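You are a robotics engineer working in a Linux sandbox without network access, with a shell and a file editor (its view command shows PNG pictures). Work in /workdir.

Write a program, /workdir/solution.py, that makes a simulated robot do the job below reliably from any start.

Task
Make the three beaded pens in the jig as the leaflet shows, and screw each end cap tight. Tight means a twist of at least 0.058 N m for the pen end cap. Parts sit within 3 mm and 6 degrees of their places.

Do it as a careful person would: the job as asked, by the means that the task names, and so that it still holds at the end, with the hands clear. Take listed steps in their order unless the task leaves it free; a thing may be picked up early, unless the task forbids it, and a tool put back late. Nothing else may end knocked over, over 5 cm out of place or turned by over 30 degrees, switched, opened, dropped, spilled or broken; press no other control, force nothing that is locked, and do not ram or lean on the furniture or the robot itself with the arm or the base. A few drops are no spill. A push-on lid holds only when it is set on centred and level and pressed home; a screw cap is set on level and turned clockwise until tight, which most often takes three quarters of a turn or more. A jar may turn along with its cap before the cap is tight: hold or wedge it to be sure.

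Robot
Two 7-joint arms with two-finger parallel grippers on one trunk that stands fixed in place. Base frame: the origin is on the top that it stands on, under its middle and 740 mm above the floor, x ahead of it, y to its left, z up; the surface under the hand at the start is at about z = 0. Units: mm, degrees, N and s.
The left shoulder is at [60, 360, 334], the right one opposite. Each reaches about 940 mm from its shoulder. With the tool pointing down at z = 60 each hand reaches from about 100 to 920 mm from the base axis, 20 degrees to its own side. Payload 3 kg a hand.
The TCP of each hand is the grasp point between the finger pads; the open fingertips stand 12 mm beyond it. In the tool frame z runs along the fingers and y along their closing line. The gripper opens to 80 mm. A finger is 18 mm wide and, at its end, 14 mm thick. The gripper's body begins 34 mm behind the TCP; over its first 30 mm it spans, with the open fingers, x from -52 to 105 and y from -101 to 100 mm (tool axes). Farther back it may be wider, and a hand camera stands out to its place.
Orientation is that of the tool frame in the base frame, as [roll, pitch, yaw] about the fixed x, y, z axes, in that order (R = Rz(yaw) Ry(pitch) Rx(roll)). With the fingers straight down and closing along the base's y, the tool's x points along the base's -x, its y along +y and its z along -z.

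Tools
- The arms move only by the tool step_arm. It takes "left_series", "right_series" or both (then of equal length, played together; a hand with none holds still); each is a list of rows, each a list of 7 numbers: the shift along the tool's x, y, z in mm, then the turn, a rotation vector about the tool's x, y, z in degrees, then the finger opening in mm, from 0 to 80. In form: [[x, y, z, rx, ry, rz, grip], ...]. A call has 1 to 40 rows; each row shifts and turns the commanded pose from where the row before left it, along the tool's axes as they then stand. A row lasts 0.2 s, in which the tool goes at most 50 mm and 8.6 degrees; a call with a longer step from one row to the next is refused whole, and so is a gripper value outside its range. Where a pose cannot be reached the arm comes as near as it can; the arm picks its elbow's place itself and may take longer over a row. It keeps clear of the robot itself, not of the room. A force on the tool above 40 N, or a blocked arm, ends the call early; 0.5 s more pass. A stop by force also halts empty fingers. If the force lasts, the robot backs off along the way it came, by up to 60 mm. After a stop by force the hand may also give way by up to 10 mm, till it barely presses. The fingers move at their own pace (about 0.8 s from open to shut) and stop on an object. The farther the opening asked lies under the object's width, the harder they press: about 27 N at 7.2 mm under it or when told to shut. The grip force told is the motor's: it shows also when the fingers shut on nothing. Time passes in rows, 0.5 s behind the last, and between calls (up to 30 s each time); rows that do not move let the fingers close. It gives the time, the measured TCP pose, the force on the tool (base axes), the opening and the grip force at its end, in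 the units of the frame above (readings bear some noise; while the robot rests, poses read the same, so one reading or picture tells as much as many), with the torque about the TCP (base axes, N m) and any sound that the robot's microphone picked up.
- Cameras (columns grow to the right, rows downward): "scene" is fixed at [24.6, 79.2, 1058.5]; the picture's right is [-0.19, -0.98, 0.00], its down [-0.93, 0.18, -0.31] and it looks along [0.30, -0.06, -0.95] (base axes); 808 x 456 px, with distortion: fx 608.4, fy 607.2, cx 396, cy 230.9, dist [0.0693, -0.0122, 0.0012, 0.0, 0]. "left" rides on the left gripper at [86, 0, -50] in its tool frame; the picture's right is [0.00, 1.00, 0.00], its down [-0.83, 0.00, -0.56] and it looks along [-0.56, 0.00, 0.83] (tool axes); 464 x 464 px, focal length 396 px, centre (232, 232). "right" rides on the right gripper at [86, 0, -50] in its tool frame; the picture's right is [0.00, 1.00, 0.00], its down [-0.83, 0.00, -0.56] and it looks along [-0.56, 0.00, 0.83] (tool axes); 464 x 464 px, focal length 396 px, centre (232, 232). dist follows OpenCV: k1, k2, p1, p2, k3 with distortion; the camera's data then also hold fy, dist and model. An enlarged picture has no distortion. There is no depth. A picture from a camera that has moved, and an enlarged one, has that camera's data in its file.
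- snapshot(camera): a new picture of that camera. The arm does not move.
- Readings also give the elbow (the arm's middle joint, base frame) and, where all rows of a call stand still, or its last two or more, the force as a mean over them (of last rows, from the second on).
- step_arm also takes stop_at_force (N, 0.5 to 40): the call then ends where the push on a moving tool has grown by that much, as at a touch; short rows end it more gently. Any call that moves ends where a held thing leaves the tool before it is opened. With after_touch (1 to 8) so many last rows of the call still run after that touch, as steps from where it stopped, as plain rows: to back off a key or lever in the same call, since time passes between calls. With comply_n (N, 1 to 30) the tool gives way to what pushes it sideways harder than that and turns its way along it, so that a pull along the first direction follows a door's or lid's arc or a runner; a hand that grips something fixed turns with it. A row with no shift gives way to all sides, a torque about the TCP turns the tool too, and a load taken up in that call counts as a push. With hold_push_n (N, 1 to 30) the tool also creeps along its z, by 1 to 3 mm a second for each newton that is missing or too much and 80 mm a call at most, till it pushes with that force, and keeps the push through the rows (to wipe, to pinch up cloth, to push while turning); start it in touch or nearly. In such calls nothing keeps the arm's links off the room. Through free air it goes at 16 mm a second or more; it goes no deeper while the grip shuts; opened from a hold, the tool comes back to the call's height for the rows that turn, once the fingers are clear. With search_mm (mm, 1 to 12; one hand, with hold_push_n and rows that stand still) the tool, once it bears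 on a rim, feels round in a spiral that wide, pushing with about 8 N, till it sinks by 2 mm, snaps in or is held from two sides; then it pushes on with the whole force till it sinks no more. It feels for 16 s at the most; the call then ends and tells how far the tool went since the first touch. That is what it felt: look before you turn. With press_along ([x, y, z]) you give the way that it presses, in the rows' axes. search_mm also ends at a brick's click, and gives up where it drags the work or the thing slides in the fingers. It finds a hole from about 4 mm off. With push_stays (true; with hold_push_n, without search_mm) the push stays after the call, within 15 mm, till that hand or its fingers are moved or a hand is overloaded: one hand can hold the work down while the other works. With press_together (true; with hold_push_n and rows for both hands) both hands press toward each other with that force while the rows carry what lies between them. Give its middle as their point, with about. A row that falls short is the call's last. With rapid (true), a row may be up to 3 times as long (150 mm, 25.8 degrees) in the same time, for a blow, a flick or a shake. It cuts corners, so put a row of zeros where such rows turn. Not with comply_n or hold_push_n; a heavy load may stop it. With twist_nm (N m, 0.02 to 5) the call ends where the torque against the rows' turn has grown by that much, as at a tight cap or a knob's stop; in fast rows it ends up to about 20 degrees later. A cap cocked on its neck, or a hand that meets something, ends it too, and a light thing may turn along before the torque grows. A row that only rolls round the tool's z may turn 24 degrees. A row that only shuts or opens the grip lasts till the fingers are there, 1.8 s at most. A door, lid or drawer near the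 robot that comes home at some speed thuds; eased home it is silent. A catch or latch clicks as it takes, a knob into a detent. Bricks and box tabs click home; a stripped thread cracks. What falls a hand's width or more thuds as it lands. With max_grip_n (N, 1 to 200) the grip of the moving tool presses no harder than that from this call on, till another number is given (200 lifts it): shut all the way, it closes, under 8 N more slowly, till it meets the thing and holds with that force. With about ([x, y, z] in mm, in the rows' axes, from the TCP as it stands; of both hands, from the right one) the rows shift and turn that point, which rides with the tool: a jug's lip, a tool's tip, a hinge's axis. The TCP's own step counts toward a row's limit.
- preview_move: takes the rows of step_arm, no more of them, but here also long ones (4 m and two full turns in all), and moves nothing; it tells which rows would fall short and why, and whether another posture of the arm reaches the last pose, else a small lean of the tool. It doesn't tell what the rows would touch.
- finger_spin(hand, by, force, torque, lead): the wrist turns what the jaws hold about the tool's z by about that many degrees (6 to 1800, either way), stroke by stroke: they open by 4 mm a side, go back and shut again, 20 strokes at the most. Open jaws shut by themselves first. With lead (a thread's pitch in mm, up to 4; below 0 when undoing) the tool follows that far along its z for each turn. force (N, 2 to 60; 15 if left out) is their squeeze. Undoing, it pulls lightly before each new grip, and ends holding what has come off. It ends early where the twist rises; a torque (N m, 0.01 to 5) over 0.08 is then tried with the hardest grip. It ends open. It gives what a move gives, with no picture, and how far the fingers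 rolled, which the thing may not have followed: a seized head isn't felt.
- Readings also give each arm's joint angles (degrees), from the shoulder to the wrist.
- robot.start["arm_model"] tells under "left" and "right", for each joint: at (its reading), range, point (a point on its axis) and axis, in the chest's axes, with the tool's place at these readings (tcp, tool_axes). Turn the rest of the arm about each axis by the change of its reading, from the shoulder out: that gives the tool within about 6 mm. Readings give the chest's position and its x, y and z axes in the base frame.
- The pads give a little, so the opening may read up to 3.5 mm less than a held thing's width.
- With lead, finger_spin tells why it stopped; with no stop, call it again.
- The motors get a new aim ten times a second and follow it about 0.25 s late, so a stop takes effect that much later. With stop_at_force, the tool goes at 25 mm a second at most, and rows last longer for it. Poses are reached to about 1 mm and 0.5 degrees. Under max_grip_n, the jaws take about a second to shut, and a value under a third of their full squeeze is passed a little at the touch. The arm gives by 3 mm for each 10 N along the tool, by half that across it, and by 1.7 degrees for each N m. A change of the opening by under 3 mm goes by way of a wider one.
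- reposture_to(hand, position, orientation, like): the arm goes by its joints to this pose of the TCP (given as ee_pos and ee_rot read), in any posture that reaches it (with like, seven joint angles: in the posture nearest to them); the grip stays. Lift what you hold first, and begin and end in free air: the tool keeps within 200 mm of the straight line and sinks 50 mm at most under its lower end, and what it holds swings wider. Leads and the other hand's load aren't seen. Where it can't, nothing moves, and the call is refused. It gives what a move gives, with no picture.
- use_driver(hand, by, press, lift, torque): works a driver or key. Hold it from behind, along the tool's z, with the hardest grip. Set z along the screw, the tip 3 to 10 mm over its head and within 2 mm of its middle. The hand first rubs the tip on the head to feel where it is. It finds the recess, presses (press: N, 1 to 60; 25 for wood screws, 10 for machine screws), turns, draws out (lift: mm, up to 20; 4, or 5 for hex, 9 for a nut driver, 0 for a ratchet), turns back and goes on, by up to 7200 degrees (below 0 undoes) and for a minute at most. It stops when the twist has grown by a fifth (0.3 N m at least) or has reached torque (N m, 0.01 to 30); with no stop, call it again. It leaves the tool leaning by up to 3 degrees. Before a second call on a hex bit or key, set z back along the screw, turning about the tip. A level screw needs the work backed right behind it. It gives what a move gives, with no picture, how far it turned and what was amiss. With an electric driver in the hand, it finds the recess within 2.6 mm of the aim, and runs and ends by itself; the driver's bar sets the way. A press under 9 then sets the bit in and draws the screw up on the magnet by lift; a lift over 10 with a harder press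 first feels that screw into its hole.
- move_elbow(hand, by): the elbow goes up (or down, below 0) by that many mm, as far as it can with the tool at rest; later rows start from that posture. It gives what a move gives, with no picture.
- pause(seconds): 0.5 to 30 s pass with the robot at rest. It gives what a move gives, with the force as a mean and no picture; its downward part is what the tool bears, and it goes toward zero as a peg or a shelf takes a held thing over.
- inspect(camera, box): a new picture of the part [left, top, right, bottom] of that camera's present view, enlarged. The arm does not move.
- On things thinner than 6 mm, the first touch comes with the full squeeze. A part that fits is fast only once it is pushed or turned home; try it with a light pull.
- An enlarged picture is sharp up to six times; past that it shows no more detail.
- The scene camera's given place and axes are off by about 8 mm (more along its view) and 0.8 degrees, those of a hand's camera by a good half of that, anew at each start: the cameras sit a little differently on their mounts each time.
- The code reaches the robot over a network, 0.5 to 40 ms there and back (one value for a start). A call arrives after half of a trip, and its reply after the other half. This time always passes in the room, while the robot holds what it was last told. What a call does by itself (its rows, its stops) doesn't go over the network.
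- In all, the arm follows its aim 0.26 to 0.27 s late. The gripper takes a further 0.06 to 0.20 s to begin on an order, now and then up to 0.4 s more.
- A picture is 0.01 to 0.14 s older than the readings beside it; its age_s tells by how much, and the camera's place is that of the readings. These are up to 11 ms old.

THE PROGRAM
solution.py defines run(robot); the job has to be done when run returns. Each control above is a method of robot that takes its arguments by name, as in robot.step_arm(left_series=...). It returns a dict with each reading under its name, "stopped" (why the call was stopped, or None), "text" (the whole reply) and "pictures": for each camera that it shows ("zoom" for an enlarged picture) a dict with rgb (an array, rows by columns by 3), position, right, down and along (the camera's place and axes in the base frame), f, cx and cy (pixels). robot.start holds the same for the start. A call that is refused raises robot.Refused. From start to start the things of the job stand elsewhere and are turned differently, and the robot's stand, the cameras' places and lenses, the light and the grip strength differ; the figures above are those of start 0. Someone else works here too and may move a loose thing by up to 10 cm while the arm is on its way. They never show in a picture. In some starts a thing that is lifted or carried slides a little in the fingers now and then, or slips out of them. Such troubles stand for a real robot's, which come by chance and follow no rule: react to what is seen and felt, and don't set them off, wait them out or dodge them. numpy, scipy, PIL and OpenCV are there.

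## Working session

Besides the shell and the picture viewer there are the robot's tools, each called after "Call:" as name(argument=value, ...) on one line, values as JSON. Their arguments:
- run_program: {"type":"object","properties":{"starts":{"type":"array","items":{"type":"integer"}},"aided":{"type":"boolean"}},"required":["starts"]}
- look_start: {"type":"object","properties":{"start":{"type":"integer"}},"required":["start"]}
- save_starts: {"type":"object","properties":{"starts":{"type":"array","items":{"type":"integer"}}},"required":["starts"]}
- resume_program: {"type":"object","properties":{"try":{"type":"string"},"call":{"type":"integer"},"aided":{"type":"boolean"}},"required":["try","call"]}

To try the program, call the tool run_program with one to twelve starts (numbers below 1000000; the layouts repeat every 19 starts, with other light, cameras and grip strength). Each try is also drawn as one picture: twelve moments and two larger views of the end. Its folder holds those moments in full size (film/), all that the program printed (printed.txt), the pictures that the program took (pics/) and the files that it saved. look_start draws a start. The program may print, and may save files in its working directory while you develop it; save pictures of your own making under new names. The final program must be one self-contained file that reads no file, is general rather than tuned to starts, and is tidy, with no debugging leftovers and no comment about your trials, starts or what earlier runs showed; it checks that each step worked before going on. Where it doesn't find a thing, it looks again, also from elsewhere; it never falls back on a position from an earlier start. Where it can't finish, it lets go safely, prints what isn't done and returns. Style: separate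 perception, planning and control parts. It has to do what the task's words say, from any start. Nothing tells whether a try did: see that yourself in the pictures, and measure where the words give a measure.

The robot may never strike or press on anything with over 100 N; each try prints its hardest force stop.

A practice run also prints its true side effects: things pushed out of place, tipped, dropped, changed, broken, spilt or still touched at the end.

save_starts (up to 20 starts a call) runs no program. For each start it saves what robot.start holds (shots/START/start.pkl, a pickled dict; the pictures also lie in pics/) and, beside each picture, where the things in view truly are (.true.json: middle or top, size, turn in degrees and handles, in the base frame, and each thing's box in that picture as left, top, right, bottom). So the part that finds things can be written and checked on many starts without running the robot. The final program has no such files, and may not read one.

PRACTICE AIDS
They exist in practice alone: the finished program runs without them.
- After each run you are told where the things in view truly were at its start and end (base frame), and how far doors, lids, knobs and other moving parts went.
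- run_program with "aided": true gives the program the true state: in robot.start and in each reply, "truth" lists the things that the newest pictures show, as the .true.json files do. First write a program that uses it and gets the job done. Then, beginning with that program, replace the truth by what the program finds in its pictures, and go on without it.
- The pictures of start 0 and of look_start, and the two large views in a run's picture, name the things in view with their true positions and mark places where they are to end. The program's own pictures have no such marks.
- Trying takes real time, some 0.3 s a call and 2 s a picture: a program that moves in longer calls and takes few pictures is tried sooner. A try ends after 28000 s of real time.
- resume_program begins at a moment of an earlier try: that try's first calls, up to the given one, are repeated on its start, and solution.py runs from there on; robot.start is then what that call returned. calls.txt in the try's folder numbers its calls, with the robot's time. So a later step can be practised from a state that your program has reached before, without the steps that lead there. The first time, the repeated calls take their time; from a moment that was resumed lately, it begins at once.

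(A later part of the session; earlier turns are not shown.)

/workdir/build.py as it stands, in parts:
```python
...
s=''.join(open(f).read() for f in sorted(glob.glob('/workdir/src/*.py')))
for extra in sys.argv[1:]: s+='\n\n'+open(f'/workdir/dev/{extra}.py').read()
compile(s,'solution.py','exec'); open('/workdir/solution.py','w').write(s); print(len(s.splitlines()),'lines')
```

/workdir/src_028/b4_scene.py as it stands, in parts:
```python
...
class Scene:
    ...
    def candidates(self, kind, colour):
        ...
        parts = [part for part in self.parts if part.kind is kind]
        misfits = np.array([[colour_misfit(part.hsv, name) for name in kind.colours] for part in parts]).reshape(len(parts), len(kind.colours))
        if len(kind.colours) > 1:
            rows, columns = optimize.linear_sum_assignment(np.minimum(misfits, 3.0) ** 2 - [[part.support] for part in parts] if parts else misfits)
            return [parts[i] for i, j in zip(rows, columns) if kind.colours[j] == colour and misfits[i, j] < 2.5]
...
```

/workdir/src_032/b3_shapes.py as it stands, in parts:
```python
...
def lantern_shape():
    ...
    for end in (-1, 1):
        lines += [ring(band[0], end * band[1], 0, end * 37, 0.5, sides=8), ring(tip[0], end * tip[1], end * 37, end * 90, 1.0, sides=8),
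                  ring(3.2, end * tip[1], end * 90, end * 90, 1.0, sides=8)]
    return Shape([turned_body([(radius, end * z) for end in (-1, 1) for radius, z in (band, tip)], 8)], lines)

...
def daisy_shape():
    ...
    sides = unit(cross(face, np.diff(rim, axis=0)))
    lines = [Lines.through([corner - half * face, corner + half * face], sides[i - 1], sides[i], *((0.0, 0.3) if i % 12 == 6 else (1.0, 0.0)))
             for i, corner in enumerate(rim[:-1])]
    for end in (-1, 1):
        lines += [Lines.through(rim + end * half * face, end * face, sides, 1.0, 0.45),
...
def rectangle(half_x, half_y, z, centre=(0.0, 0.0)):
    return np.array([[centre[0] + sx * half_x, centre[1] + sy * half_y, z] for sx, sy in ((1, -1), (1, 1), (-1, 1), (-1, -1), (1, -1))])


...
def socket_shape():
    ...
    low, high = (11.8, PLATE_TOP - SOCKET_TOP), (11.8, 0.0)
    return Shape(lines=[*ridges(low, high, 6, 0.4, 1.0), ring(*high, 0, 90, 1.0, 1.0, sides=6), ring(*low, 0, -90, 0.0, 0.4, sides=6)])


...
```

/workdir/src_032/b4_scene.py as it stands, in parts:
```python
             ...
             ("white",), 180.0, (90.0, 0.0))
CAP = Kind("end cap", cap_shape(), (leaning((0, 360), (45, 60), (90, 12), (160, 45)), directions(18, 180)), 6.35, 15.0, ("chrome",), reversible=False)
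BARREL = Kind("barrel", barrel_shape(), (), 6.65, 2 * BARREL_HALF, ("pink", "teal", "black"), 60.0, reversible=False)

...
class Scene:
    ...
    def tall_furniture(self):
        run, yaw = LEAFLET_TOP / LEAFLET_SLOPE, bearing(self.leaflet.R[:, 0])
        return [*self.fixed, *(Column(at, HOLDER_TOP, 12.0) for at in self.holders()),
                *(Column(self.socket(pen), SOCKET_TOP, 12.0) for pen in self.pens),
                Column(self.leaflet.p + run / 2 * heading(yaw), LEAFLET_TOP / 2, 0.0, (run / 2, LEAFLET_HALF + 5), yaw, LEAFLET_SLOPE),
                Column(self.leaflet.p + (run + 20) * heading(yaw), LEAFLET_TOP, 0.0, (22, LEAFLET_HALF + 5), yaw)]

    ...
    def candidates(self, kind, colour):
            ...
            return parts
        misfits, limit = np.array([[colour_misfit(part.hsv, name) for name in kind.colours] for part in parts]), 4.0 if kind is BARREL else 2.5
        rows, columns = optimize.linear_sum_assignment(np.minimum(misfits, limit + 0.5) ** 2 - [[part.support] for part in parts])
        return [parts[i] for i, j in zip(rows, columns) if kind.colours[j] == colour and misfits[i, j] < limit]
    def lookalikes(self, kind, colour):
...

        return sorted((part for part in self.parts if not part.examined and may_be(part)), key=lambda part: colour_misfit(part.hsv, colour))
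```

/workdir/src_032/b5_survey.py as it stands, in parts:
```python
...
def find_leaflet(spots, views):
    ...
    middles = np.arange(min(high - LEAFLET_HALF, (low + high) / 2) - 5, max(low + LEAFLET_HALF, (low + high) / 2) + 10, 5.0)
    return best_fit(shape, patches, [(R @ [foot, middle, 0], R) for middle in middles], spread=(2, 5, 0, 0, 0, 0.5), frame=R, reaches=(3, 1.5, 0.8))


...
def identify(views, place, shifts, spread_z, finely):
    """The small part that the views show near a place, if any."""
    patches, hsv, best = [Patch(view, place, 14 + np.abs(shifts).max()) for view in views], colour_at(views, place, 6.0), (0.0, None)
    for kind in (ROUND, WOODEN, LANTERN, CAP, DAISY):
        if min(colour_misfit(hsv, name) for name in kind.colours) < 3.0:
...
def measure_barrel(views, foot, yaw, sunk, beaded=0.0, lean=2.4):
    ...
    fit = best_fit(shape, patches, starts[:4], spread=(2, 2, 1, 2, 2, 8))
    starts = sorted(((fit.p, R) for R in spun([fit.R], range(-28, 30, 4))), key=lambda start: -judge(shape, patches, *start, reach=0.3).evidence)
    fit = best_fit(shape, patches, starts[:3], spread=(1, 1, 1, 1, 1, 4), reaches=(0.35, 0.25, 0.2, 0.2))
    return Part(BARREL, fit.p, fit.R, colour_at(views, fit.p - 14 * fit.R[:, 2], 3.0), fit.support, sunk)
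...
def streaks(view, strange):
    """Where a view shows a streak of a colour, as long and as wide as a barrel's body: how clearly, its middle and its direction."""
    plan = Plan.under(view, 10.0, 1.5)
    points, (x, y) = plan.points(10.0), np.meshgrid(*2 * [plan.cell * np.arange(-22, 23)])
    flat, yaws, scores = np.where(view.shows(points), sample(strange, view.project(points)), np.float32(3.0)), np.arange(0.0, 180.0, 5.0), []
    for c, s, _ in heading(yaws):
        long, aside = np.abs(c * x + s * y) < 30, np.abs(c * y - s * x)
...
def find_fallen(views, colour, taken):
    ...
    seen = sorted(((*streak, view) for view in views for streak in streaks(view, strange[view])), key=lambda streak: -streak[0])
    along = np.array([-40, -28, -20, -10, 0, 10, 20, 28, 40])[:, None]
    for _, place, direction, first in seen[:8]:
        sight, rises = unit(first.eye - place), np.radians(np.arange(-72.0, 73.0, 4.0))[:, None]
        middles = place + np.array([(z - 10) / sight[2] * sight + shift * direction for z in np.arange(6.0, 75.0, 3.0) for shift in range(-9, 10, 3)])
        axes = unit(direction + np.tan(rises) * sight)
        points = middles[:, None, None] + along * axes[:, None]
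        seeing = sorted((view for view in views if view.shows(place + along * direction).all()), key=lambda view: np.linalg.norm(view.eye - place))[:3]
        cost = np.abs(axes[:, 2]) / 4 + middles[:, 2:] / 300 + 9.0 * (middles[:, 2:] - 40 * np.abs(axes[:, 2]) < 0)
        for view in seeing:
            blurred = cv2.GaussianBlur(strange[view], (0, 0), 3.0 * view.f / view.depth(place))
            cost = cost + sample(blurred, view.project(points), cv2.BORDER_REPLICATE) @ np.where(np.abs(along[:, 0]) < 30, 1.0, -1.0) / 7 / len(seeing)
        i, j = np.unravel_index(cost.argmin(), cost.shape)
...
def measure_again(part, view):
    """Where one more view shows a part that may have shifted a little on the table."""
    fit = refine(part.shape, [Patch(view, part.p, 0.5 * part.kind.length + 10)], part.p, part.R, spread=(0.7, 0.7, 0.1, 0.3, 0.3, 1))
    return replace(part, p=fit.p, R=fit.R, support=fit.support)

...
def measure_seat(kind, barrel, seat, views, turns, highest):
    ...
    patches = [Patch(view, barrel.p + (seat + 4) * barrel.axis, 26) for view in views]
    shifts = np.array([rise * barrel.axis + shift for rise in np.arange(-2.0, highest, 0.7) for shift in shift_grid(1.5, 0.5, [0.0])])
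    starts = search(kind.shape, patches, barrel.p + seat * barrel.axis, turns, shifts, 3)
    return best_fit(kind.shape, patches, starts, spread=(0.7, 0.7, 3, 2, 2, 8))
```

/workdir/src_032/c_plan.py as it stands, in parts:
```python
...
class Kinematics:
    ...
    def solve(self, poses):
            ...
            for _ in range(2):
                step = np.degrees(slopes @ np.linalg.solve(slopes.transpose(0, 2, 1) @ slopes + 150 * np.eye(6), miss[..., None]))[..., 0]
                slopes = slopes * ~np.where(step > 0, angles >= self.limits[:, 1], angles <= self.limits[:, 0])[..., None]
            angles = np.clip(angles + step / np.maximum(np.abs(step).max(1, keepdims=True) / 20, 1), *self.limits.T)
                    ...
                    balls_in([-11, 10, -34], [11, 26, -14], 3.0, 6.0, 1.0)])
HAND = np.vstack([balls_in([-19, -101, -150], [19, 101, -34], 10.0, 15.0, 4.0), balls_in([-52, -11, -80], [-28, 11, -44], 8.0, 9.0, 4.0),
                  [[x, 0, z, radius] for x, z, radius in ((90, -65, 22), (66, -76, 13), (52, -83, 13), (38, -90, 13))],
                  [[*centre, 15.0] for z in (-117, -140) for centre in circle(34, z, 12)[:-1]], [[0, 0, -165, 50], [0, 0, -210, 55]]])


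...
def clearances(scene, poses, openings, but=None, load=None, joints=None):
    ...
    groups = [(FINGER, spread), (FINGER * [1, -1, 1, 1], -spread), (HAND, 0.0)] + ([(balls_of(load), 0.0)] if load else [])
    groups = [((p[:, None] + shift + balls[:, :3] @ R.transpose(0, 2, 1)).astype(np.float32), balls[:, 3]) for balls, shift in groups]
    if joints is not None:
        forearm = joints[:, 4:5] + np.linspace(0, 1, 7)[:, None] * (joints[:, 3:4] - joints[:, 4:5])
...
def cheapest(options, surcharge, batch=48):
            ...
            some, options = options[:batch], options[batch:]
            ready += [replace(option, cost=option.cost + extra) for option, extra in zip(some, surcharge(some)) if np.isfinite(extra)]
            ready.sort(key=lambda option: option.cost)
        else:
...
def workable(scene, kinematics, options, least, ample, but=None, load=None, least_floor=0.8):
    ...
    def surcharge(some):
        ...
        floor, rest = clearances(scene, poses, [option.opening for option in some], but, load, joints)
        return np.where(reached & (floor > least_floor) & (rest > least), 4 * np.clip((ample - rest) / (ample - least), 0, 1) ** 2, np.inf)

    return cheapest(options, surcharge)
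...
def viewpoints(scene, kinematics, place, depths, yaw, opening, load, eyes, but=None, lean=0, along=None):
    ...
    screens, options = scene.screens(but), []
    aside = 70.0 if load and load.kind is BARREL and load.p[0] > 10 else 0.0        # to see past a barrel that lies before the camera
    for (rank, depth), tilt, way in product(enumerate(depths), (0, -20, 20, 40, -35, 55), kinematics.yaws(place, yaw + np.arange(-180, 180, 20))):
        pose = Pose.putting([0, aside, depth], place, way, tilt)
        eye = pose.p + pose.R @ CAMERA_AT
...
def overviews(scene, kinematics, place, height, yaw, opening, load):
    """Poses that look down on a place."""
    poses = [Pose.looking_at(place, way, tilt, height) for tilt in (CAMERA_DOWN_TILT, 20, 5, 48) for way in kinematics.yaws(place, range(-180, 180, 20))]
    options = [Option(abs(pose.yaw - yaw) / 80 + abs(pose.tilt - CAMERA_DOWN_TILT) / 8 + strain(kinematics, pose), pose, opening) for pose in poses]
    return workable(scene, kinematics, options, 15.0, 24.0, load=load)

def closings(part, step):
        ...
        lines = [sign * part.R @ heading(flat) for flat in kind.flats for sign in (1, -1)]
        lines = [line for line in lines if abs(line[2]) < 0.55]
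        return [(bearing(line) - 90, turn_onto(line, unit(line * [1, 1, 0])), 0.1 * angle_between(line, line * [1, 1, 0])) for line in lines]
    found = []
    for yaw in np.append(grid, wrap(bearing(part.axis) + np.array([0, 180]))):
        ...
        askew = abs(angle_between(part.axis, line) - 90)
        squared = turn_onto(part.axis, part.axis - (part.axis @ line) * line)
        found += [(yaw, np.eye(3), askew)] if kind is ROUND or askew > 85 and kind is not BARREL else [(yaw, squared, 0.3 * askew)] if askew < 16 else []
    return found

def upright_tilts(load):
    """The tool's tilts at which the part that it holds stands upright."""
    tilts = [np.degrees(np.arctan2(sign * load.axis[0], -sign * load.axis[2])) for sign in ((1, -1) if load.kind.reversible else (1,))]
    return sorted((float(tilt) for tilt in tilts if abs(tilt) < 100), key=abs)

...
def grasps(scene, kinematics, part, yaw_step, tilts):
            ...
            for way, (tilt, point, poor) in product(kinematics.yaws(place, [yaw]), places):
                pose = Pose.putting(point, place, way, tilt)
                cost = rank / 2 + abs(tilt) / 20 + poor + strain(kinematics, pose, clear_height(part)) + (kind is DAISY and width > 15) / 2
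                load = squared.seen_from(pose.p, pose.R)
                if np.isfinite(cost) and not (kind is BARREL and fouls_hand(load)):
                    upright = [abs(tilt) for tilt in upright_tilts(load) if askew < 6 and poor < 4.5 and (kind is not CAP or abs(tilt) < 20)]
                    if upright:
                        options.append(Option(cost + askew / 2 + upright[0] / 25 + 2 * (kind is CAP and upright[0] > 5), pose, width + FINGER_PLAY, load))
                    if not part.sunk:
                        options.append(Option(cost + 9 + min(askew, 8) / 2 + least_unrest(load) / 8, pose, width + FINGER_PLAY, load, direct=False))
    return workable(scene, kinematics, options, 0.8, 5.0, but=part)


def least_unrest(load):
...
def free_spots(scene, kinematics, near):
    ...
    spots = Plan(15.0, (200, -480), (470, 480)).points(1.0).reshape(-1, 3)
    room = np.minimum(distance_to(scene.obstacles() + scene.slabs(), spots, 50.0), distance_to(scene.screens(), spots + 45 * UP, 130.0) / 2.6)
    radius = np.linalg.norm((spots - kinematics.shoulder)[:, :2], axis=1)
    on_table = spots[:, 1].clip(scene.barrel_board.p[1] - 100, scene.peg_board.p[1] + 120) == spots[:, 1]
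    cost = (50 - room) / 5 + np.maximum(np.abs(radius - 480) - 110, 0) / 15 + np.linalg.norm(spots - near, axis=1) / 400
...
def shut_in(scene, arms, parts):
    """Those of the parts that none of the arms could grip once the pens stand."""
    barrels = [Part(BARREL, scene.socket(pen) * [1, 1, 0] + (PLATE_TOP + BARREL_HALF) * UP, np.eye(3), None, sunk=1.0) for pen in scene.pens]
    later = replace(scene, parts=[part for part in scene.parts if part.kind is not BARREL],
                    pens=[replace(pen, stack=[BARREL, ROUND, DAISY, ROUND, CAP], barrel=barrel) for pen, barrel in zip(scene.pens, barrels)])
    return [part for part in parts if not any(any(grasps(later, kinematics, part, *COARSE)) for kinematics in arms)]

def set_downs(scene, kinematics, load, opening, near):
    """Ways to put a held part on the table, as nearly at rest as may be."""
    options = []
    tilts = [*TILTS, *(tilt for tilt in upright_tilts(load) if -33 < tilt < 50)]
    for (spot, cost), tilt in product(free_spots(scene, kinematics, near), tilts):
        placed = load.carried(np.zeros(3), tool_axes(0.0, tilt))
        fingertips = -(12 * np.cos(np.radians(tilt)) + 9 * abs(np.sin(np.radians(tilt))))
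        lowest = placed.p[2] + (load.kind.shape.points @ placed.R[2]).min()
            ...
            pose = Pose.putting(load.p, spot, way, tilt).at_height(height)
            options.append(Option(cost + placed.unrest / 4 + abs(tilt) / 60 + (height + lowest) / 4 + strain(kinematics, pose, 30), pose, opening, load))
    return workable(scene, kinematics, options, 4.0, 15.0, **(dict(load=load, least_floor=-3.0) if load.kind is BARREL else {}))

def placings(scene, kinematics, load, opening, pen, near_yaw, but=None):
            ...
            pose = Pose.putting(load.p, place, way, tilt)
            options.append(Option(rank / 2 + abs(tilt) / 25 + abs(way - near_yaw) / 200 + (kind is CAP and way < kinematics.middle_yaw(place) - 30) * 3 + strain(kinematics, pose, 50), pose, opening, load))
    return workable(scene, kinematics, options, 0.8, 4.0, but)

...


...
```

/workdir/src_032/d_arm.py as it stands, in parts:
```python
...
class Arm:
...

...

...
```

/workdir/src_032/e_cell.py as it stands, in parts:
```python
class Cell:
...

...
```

```bash
cd /workdir && cat dev/ed.py && cat > tmp/wrap1.py <<'EOF'
import sys
sys.path.insert(0,'/workdir/dev')
from ed import sub
# b3
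sub('b3','''        lines += [ring(band[0], end * band[1], 0, end * 37, 0.5, sides=8), ring(tip[0], end * tip[1], end * 37, end * 90, 1.0, sides=8),
''','''        lines += [ring(band[0], end * band[1], 0, end * 37, 0.5, sides=8),
                  ring(tip[0], end * tip[1], end * 37, end * 90, 1.0, sides=8),
''')
sub('b3','''    lines = [Lines.through([corner - half * face, corner + half * face], sides[i - 1], sides[i], *((0.0, 0.3) if i % 12 == 6 else (1.0, 0.0)))
''','''    lines = [Lines.through([corner - half * face, corner + half * face], sides[i - 1], sides[i],
                           *((0.0, 0.3) if i % 12 == 6 else (1.0, 0.0)))
''')
sub('b3','''    return np.array([[centre[0] + sx * half_x, centre[1] + sy * half_y, z] for sx, sy in ((1, -1), (1, 1), (-1, 1), (-1, -1), (1, -1))])
''','''    corners = ((1, -1), (1, 1), (-1, 1), (-1, -1), (1, -1))
    return np.array([[centre[0] + sx * half_x, centre[1] + sy * half_y, z] for sx, sy in corners])
''')
sub('b3','''ring(*high, 0, 90, 1.0, 1.0, sides=6), ring(*low, 0, -90, 0.0, 0.4, sides=6)])''','''ring(*high, 0, 90, 1.0, 1.0, sides=6),
                        ring(*low, 0, -90, 0.0, 0.4, sides=6)])''')
# b4
sub('b4','''directions(18, 180)), 6.35, 15.0, ("chrome",), reversible=False)''','''directions(18, 180)), 6.35, 15.0,
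           ("chrome",), reversible=False)''')
sub('b4','''        run, yaw = LEAFLET_TOP / LEAFLET_SLOPE, bearing(self.leaflet.R[:, 0])
''','''        run, foot, yaw = LEAFLET_TOP / LEAFLET_SLOPE, self.leaflet.p, bearing(self.leaflet.R[:, 0])
''')
sub('b4','Column(self.leaflet.p + run / 2','Column(foot + run / 2')
sub('b4','Column(self.leaflet.p + (run + 20)','Column(foot + (run + 20)')
sub('b4','''        misfits, limit = np.array([[colour_misfit(part.hsv, name) for name in kind.colours] for part in parts]), 4.0 if kind is BARREL else 2.5
''','''        misfits = np.array([[colour_misfit(part.hsv, name) for name in kind.colours] for part in parts])
        limit = 4.0 if kind is BARREL else 2.5
''')
sub('b4','''        return sorted((part for part in self.parts if not part.examined and may_be(part)), key=lambda part: colour_misfit(part.hsv, colour))''','''        parts = [part for part in self.parts if not part.examined and may_be(part)]
        return sorted(parts, key=lambda part: colour_misfit(part.hsv, colour))''')
# b5
sub('b5','''    return best_fit(shape, patches, [(R @ [foot, middle, 0], R) for middle in middles], spread=(2, 5, 0, 0, 0, 0.5), frame=R, reaches=(3, 1.5, 0.8))
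''','''    starts = [(R @ [foot, middle, 0], R) for middle in middles]
    return best_fit(shape, patches, starts, spread=(2, 5, 0, 0, 0, 0.5), frame=R, reaches=(3, 1.5, 0.8))
''')
sub('b5','''    patches, hsv, best = [Patch(view, place, 14 + np.abs(shifts).max()) for view in views], colour_at(views, place, 6.0), (0.0, None)
''','''    patches = [Patch(view, place, 14 + np.abs(shifts).max()) for view in views]
    hsv, best = colour_at(views, place, 6.0), (0.0, None)
''')
sub('b5','''    starts = sorted(((fit.p, R) for R in spun([fit.R], range(-28, 30, 4))), key=lambda start: -judge(shape, patches, *start, reach=0.3).evidence)
''','''    starts = [(fit.p, R) for R in spun([fit.R], range(-28, 30, 4))]
    starts.sort(key=lambda start: -judge(shape, patches, *start, reach=0.3).evidence)
''')
sub('b5','''    """Where a view shows a streak of a colour, as long and as wide as a barrel's body: how clearly, its middle and its direction."""
''','''    """Where a view shows a streak of a colour, as long and as wide as a barrel's body: how
    clearly, its middle and its direction."""
''')
sub('b5','''    flat, yaws, scores = np.where(view.shows(points), sample(strange, view.project(points)), np.float32(3.0)), np.arange(0.0, 180.0, 5.0), []
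''','''    flat = np.where(view.shows(points), sample(strange, view.project(points)), np.float32(3.0))
    yaws, scores = np.arange(0.0, 180.0, 5.0), []
''')
sub('b5','''        middles = place + np.array([(z - 10) / sight[2] * sight + shift * direction for z in np.arange(6.0, 75.0, 3.0) for shift in range(-9, 10, 3)])
''','''        middles = place + np.array([(z - 10) / sight[2] * sight + shift * direction
                                    for z in np.arange(6.0, 75.0, 3.0) for shift in range(-9, 10, 3)])
''')
sub('b5','''        seeing = sorted((view for view in views if view.shows(place + along * direction).all()), key=lambda view: np.linalg.norm(view.eye - place))[:3]
''','''        seeing = [view for view in views if view.shows(place + along * direction).all()]
        seeing = sorted(seeing, key=lambda view: np.linalg.norm(view.eye - place))[:3]
''')
sub('b5','''    along = np.array([-40, -28, -20, -10, 0, 10, 20, 28, 40])[:, None]
''','''    along = np.array([-40, -28, -20, -10, 0, 10, 20, 28, 40])[:, None]
    on_body = np.where(np.abs(along[:, 0]) < 30, 1.0, -1.0) / 7
''')
sub('b5','''cv2.BORDER_REPLICATE) @ np.where(np.abs(along[:, 0]) < 30, 1.0, -1.0) / 7 / len(seeing)''','''cv2.BORDER_REPLICATE) @ on_body / len(seeing)''')
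sub('b5','''    fit = refine(part.shape, [Patch(view, part.p, 0.5 * part.kind.length + 10)], part.p, part.R, spread=(0.7, 0.7, 0.1, 0.3, 0.3, 1))
''','''    patches = [Patch(view, part.p, 0.5 * part.kind.length + 10)]
    fit = refine(part.shape, patches, part.p, part.R, spread=(0.7, 0.7, 0.1, 0.3, 0.3, 1))
''')
sub('b5','''    shifts = np.array([rise * barrel.axis + shift for rise in np.arange(-2.0, highest, 0.7) for shift in shift_grid(1.5, 0.5, [0.0])])
''','''    shifts = np.vstack([rise * barrel.axis + shift_grid(1.5, 0.5, [0.0]) for rise in np.arange(-2.0, highest, 0.7)])
''')
# c
sub('c','''                step = np.degrees(slopes @ np.linalg.solve(slopes.transpose(0, 2, 1) @ slopes + 150 * np.eye(6), miss[..., None]))[..., 0]
''','''                damped = slopes.transpose(0, 2, 1) @ slopes + 150 * np.eye(6)
                step = np.degrees(slopes @ np.linalg.solve(damped, miss[..., None]))[..., 0]
''')
sub('c','''10.0, 15.0, 4.0), balls_in([-52, -11, -80]''','''10.0, 15.0, 4.0),
                  balls_in([-52, -11, -80]''')
sub('c','''circle(34, z, 12)[:-1]], [[0, 0, -165, 50]''','''circle(34, z, 12)[:-1]],
                  [[0, 0, -165, 50]''')
sub('c','''.astype(np.float32), balls[:, 3]) for balls, shift in groups]''','''.astype(np.float32), balls[:, 3])
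              for balls, shift in groups]''')
sub('c','''            ready += [replace(option, cost=option.cost + extra) for option, extra in zip(some, surcharge(some)) if np.isfinite(extra)]
''','''            ready += [replace(option, cost=option.cost + extra) for option, extra in zip(some, surcharge(some)) if extra < np.inf]
''')
sub('c','''        return np.where(reached & (floor > least_floor) & (rest > least), 4 * np.clip((ample - rest) / (ample - least), 0, 1) ** 2, np.inf)
''','''        tightness = np.clip((ample - rest) / (ample - least), 0, 1)
        return np.where(reached & (floor > least_floor) & (rest > least), 4 * tightness ** 2, np.inf)
''')
sub('c','''    aside = 70.0 if load and load.kind is BARREL and load.p[0] > 10 else 0.0        # to see past a barrel that lies before the camera
    for (rank, depth), tilt, way in product(enumerate(depths), (0, -20, 20, 40, -35, 55), kinematics.yaws(place, yaw + np.arange(-180, 180, 20))):
''','''    aside = 70.0 if load and load.kind is BARREL and load.p[0] > 10 else 0.0    # to see past a barrel before the camera
    ways = kinematics.yaws(place, yaw + np.arange(-180, 180, 20))
    for (rank, depth), tilt, way in product(enumerate(depths), (0, -20, 20, 40, -35, 55), ways):
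''')
sub('c','''    poses = [Pose.looking_at(place, way, tilt, height) for tilt in (CAMERA_DOWN_TILT, 20, 5, 48) for way in kinematics.yaws(place, range(-180, 180, 20))]
    options = [Option(abs(pose.yaw - yaw) / 80 + abs(pose.tilt - CAMERA_DOWN_TILT) / 8 + strain(kinematics, pose), pose, opening) for pose in poses]
''','''    options = []
    for tilt, way in product((CAMERA_DOWN_TILT, 20, 5, 48), kinematics.yaws(place, range(-180, 180, 20))):
        pose = Pose.looking_at(place, way, tilt, height)
        options.append(Option(abs(way - yaw) / 80 + abs(tilt - CAMERA_DOWN_TILT) / 8 + strain(kinematics, pose), pose, opening))
''')
sub('c','''        lines = [line for line in lines if abs(line[2]) < 0.55]
        return [(bearing(line) - 90, turn_onto(line, unit(line * [1, 1, 0])), 0.1 * angle_between(line, line * [1, 1, 0])) for line in lines]
''','''        lines = [(line, unit(line * [1, 1, 0])) for line in lines if abs(line[2]) < 0.55]
        return [(bearing(line) - 90, turn_onto(line, level), 0.1 * angle_between(line, level)) for line, level in lines]
''')
sub('c','''        squared = turn_onto(part.axis, part.axis - (part.axis @ line) * line)
        found += [(yaw, np.eye(3), askew)] if kind is ROUND or askew > 85 and kind is not BARREL else [(yaw, squared, 0.3 * askew)] if askew < 16 else []
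''','''        if kind is ROUND or askew > 85 and kind is not BARREL:
            found.append((yaw, np.eye(3), askew))
        elif askew < 16:
            found.append((yaw, turn_onto(part.axis, part.axis - (part.axis @ line) * line), 0.3 * askew))
''')
sub('c','''    tilts = [np.degrees(np.arctan2(sign * load.axis[0], -sign * load.axis[2])) for sign in ((1, -1) if load.kind.reversible else (1,))]
''','''    signs = (1, -1) if load.kind.reversible else (1,)
    tilts = [np.degrees(np.arctan2(sign * load.axis[0], -sign * load.axis[2])) for sign in signs]
''')
sub('c','''                pose = Pose.putting(point, place, way, tilt)
                cost = rank / 2 + abs(tilt) / 20 + poor + strain(kinematics, pose, clear_height(part)) + (kind is DAISY and width > 15) / 2
                load = squared.seen_from(pose.p, pose.R)
                if np.isfinite(cost) and not (kind is BARREL and fouls_hand(load)):
                    upright = [abs(tilt) for tilt in upright_tilts(load) if askew < 6 and poor < 4.5 and (kind is not CAP or abs(tilt) < 20)]
                    if upright:
                        options.append(Option(cost + askew / 2 + upright[0] / 25 + 2 * (kind is CAP and upright[0] > 5), pose, width + FINGER_PLAY, load))
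                    if not part.sunk:
                        options.append(Option(cost + 9 + min(askew, 8) / 2 + least_unrest(load) / 8, pose, width + FINGER_PLAY, load, direct=False))
''','''                pose = Pose.putting(point, place, way, tilt)
                cost = (rank + (kind is DAISY and width > 15)) / 2 + abs(tilt) / 20 + poor
                cost += strain(kinematics, pose, clear_height(part))
                load, opening = squared.seen_from(pose.p, pose.R), width + FINGER_PLAY
                if not np.isfinite(cost) or kind is BARREL and fouls_hand(load):
                    continue
                upright = min(map(abs, upright_tilts(load)), default=np.inf)
                if askew < 6 and poor < 4.5 and upright < (20 if kind is CAP else np.inf):
                    options.append(Option(cost + askew / 2 + upright / 25 + 2 * (kind is CAP and upright > 5), pose, opening, load))
                if not part.sunk:
                    options.append(Option(cost + 9 + min(askew, 8) / 2 + least_unrest(load) / 8, pose, opening, load, direct=False))
''')
sub('c','''    room = np.minimum(distance_to(scene.obstacles() + scene.slabs(), spots, 50.0), distance_to(scene.screens(), spots + 45 * UP, 130.0) / 2.6)
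''','''    room = np.minimum(distance_to(scene.obstacles() + scene.slabs(), spots, 50.0),
                      distance_to(scene.screens(), spots + 45 * UP, 130.0) / 2.6)
''')
sub('c','''    barrels = [Part(BARREL, scene.socket(pen) * [1, 1, 0] + (PLATE_TOP + BARREL_HALF) * UP, np.eye(3), None, sunk=1.0) for pen in scene.pens]
    later = replace(scene, parts=[part for part in scene.parts if part.kind is not BARREL],
                    pens=[replace(pen, stack=[BARREL, ROUND, DAISY, ROUND, CAP], barrel=barrel) for pen, barrel in zip(scene.pens, barrels)])
''','''    def finished(pen):
        barrel = Part(BARREL, scene.socket(pen) * [1, 1, 0] + (PLATE_TOP + BARREL_HALF) * UP, np.eye(3), None, sunk=1.0)
        return replace(pen, stack=[BARREL, ROUND, DAISY, ROUND, CAP], barrel=barrel)

    later = replace(scene, parts=[part for part in scene.parts if part.kind is not BARREL], pens=list(map(finished, scene.pens)))
''')
sub('c','''            options.append(Option(cost + placed.unrest / 4 + abs(tilt) / 60 + (height + lowest) / 4 + strain(kinematics, pose, 30), pose, opening, load))
''','''            poor = placed.unrest / 4 + abs(tilt) / 60 + (height + lowest) / 4
            options.append(Option(cost + poor + strain(kinematics, pose, 30), pose, opening, load))
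''')
sub('c','''            options.append(Option(rank / 2 + abs(tilt) / 25 + abs(way - near_yaw) / 200 + (kind is CAP and way < kinematics.middle_yaw(place) - 30) * 3 + strain(kinematics, pose, 50), pose, opening, load))
''','''            no_room_to_turn = kind is CAP and way < kinematics.middle_yaw(place) - 30
            cost = rank / 2 + abs(tilt) / 25 + abs(way - near_yaw) / 200 + 3 * no_room_to_turn + strain(kinematics, pose, 50)
            options.append(Option(cost, pose, opening, load))
''')
sub('c','''    poses = [(start.toward(goal, share), share) for share in np.linspace(0, 1, count + 1)]
    return [replace(pose, p=kinematics.shoulder + (r0 + share * (r1 - r0)) * heading(a0 + share * (a1 - a0))).at_height(pose.p[2]) for pose, share in poses]
''','''    poses = []
    for share in np.linspace(0, 1, count + 1):
        pose, place = start.toward(goal, share), kinematics.shoulder + (r0 + share * (r1 - r0)) * heading(a0 + share * (a1 - a0))
        poses.append(replace(pose, p=place).at_height(pose.p[2]))
    return poses
''')
# d
sub('d','''        self.kinematics = Kinematics(readings["arm_model"][name], np.array(readings["chest position"]), np.transpose(readings["chest axes"]))
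''','''        self.kinematics = Kinematics(readings["arm_model"][name], np.array(readings["chest position"]),
                                     np.transpose(readings["chest axes"]))
''')
sub('d','''            rolling = np.linalg.norm(b.p - a.p) < 1e-6 and a.tilt == b.tilt == 0
            return max(np.linalg.norm(b.p - a.p) / row_mm, np.hypot(b.yaw - a.yaw, b.tilt - a.tilt) / (self.ROLL_DEG if rolling else self.ROW_DEG), 1e-6)
''','''            length, angle = np.linalg.norm(b.p - a.p), np.hypot(b.yaw - a.yaw, b.tilt - a.tilt)
            rolling = length < 1e-6 and a.tilt == b.tilt == 0
            return max(length / row_mm, angle / (self.ROLL_DEG if rolling else self.ROW_DEG), 1e-6)
''')
sub('d','''        return self.play([self.aim.shifted(shift * (1 - rest / max(length, 1e-6))) for rest in left[left <= length]], stop_at_force=force)
''','''        poses = [self.aim.shifted(shift * (1 - rest / max(length, 1e-6))) for rest in left[left <= length]]
        return self.play(poses, stop_at_force=force)
''')
# e
sub('e','''            if self.visit(arm, viewpoints(self.scene, arm.kinematics, places[0], depths, arm.aim.yaw, arm.width, arm.load, eyes, but, along=along)):
''','''            if self.visit(arm, viewpoints(self.scene, arm.kinematics, places[0], depths, arm.aim.yaw, arm.width, arm.load,
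                                          eyes, but, along=along)):
''')
sub('e','''            if self.visit(arm, viewpoints(scene, arm.kinematics, sockets[1], (depth, depth + 60), yaw, arm.width, None, [], lean=tilt)):
''','''            options = viewpoints(scene, arm.kinematics, sockets[1], (depth, depth + 60), yaw, arm.width, None, [], lean=tilt)
            if self.visit(arm, options):
''')
sub('e','''            scene.parts += find_fallen(views, colour, [part.p for part in scene.parts + [pen.barrel for pen in scene.pens] if part and part.kind is BARREL])
''','''            barrels = [part for part in scene.parts if part.kind is BARREL] + [pen.barrel for pen in scene.pens if pen.barrel]
            scene.parts += find_fallen(views, colour, [barrel.p for barrel in barrels])
''')
sub('e','''        return max((one for one in seen if one.support > 0.3 and np.linalg.norm(one.p - part.p) < 60), key=lambda one: one.support, default=None)
''','''        seen = [one for one in seen if one.support > 0.3 and np.linalg.norm(one.p - part.p) < 60]
        return max(seen, key=lambda one: one.support, default=None)
''')
sub('e','''                best = {part: next(self.grasps(part, pen), None) for part in [part for part in candidates if part.sure] or candidates[:1]}
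''','''                candidates = [part for part in candidates if part.sure] or candidates[:1]
                best = {part: next(self.grasps(part, pen), None) for part in candidates}
''')
# f
sub('f','''        parts = {part: None for kind, colour in wanted for part in self.scene.candidates(kind, colour) if part.sure and kind is not BARREL}
        for part in shut_in(self.scene, [arm.kinematics for arm in self.cell.arms], parts):
''','''        parts = [part for kind, colour in dict.fromkeys(wanted) for part in self.scene.candidates(kind, colour)
                 if part.sure and kind is not BARREL]
        for part in shut_in(self.scene, [arm.kinematics for arm in self.cell.arms], parts):
''')
sub('f','''            goal = next((option.pose for option in distinct(placings(self.scene, arm.kinematics, arm.load, opening, pen, arm.aim.yaw), 12)
''','''            options = distinct(placings(self.scene, arm.kinematics, arm.load, opening, pen, arm.aim.yaw), 12)
            goal = next((option.pose for option in options
''')
sub('f','''            fit = kind.flats and self.cell.measure_seat(self.arm, self.pen, kind, index, spun([np.eye(3)], np.arange(0.0, kind.period, 5.0)), 2.0)
''','''            turns = spun([np.eye(3)], np.arange(0.0, kind.period or 1.0, 5.0))
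            fit = kind.flats and self.cell.measure_seat(self.arm, self.pen, kind, index, turns, 2.0)
''')
EOF
python3 tmp/wrap1.py && awk 'length>132{print FILENAME":"FNR": "$0}' src/*.py; python3 build.py hook
```

```text
def sub(f,a,b,n=1):
    import glob
    f=glob.glob(f'/workdir/src/{f}*.py')[0]
    s=open(f).read(); assert a in s,(f,a); open(f,'w').write(s.replace(a,b) if n==0 else s.replace(a,b,n))
def redef(f,start,new):
    """replace the def/class that begins with `start` (with its indentation) by new text"""
    import glob,re
    f=glob.glob(f'/workdir/src/{f}*.py')[0]
    L=open(f).read().split('\n'); hits=[i for i,l in enumerate(L) if l.lstrip().startswith(start)]; assert len(hits)==1,(f,start,hits)
    i=hits[0]; ind=len(L[i])-len(L[i].lstrip()); j=i+1
    while j<len(L) and (not L[j].strip() or len(L[j])-len(L[j].lstrip())>ind): j+=1
    while not L[j-1].strip(): j-=1
    if not new.strip():
        while j<len(L) and not L[j].strip(): j+=1
        L[i:j]=[]
    else: L[i:j]=new.strip('\n').split('\n')
    open(f,'w').write('\n'.join(L))
2658 lines
```

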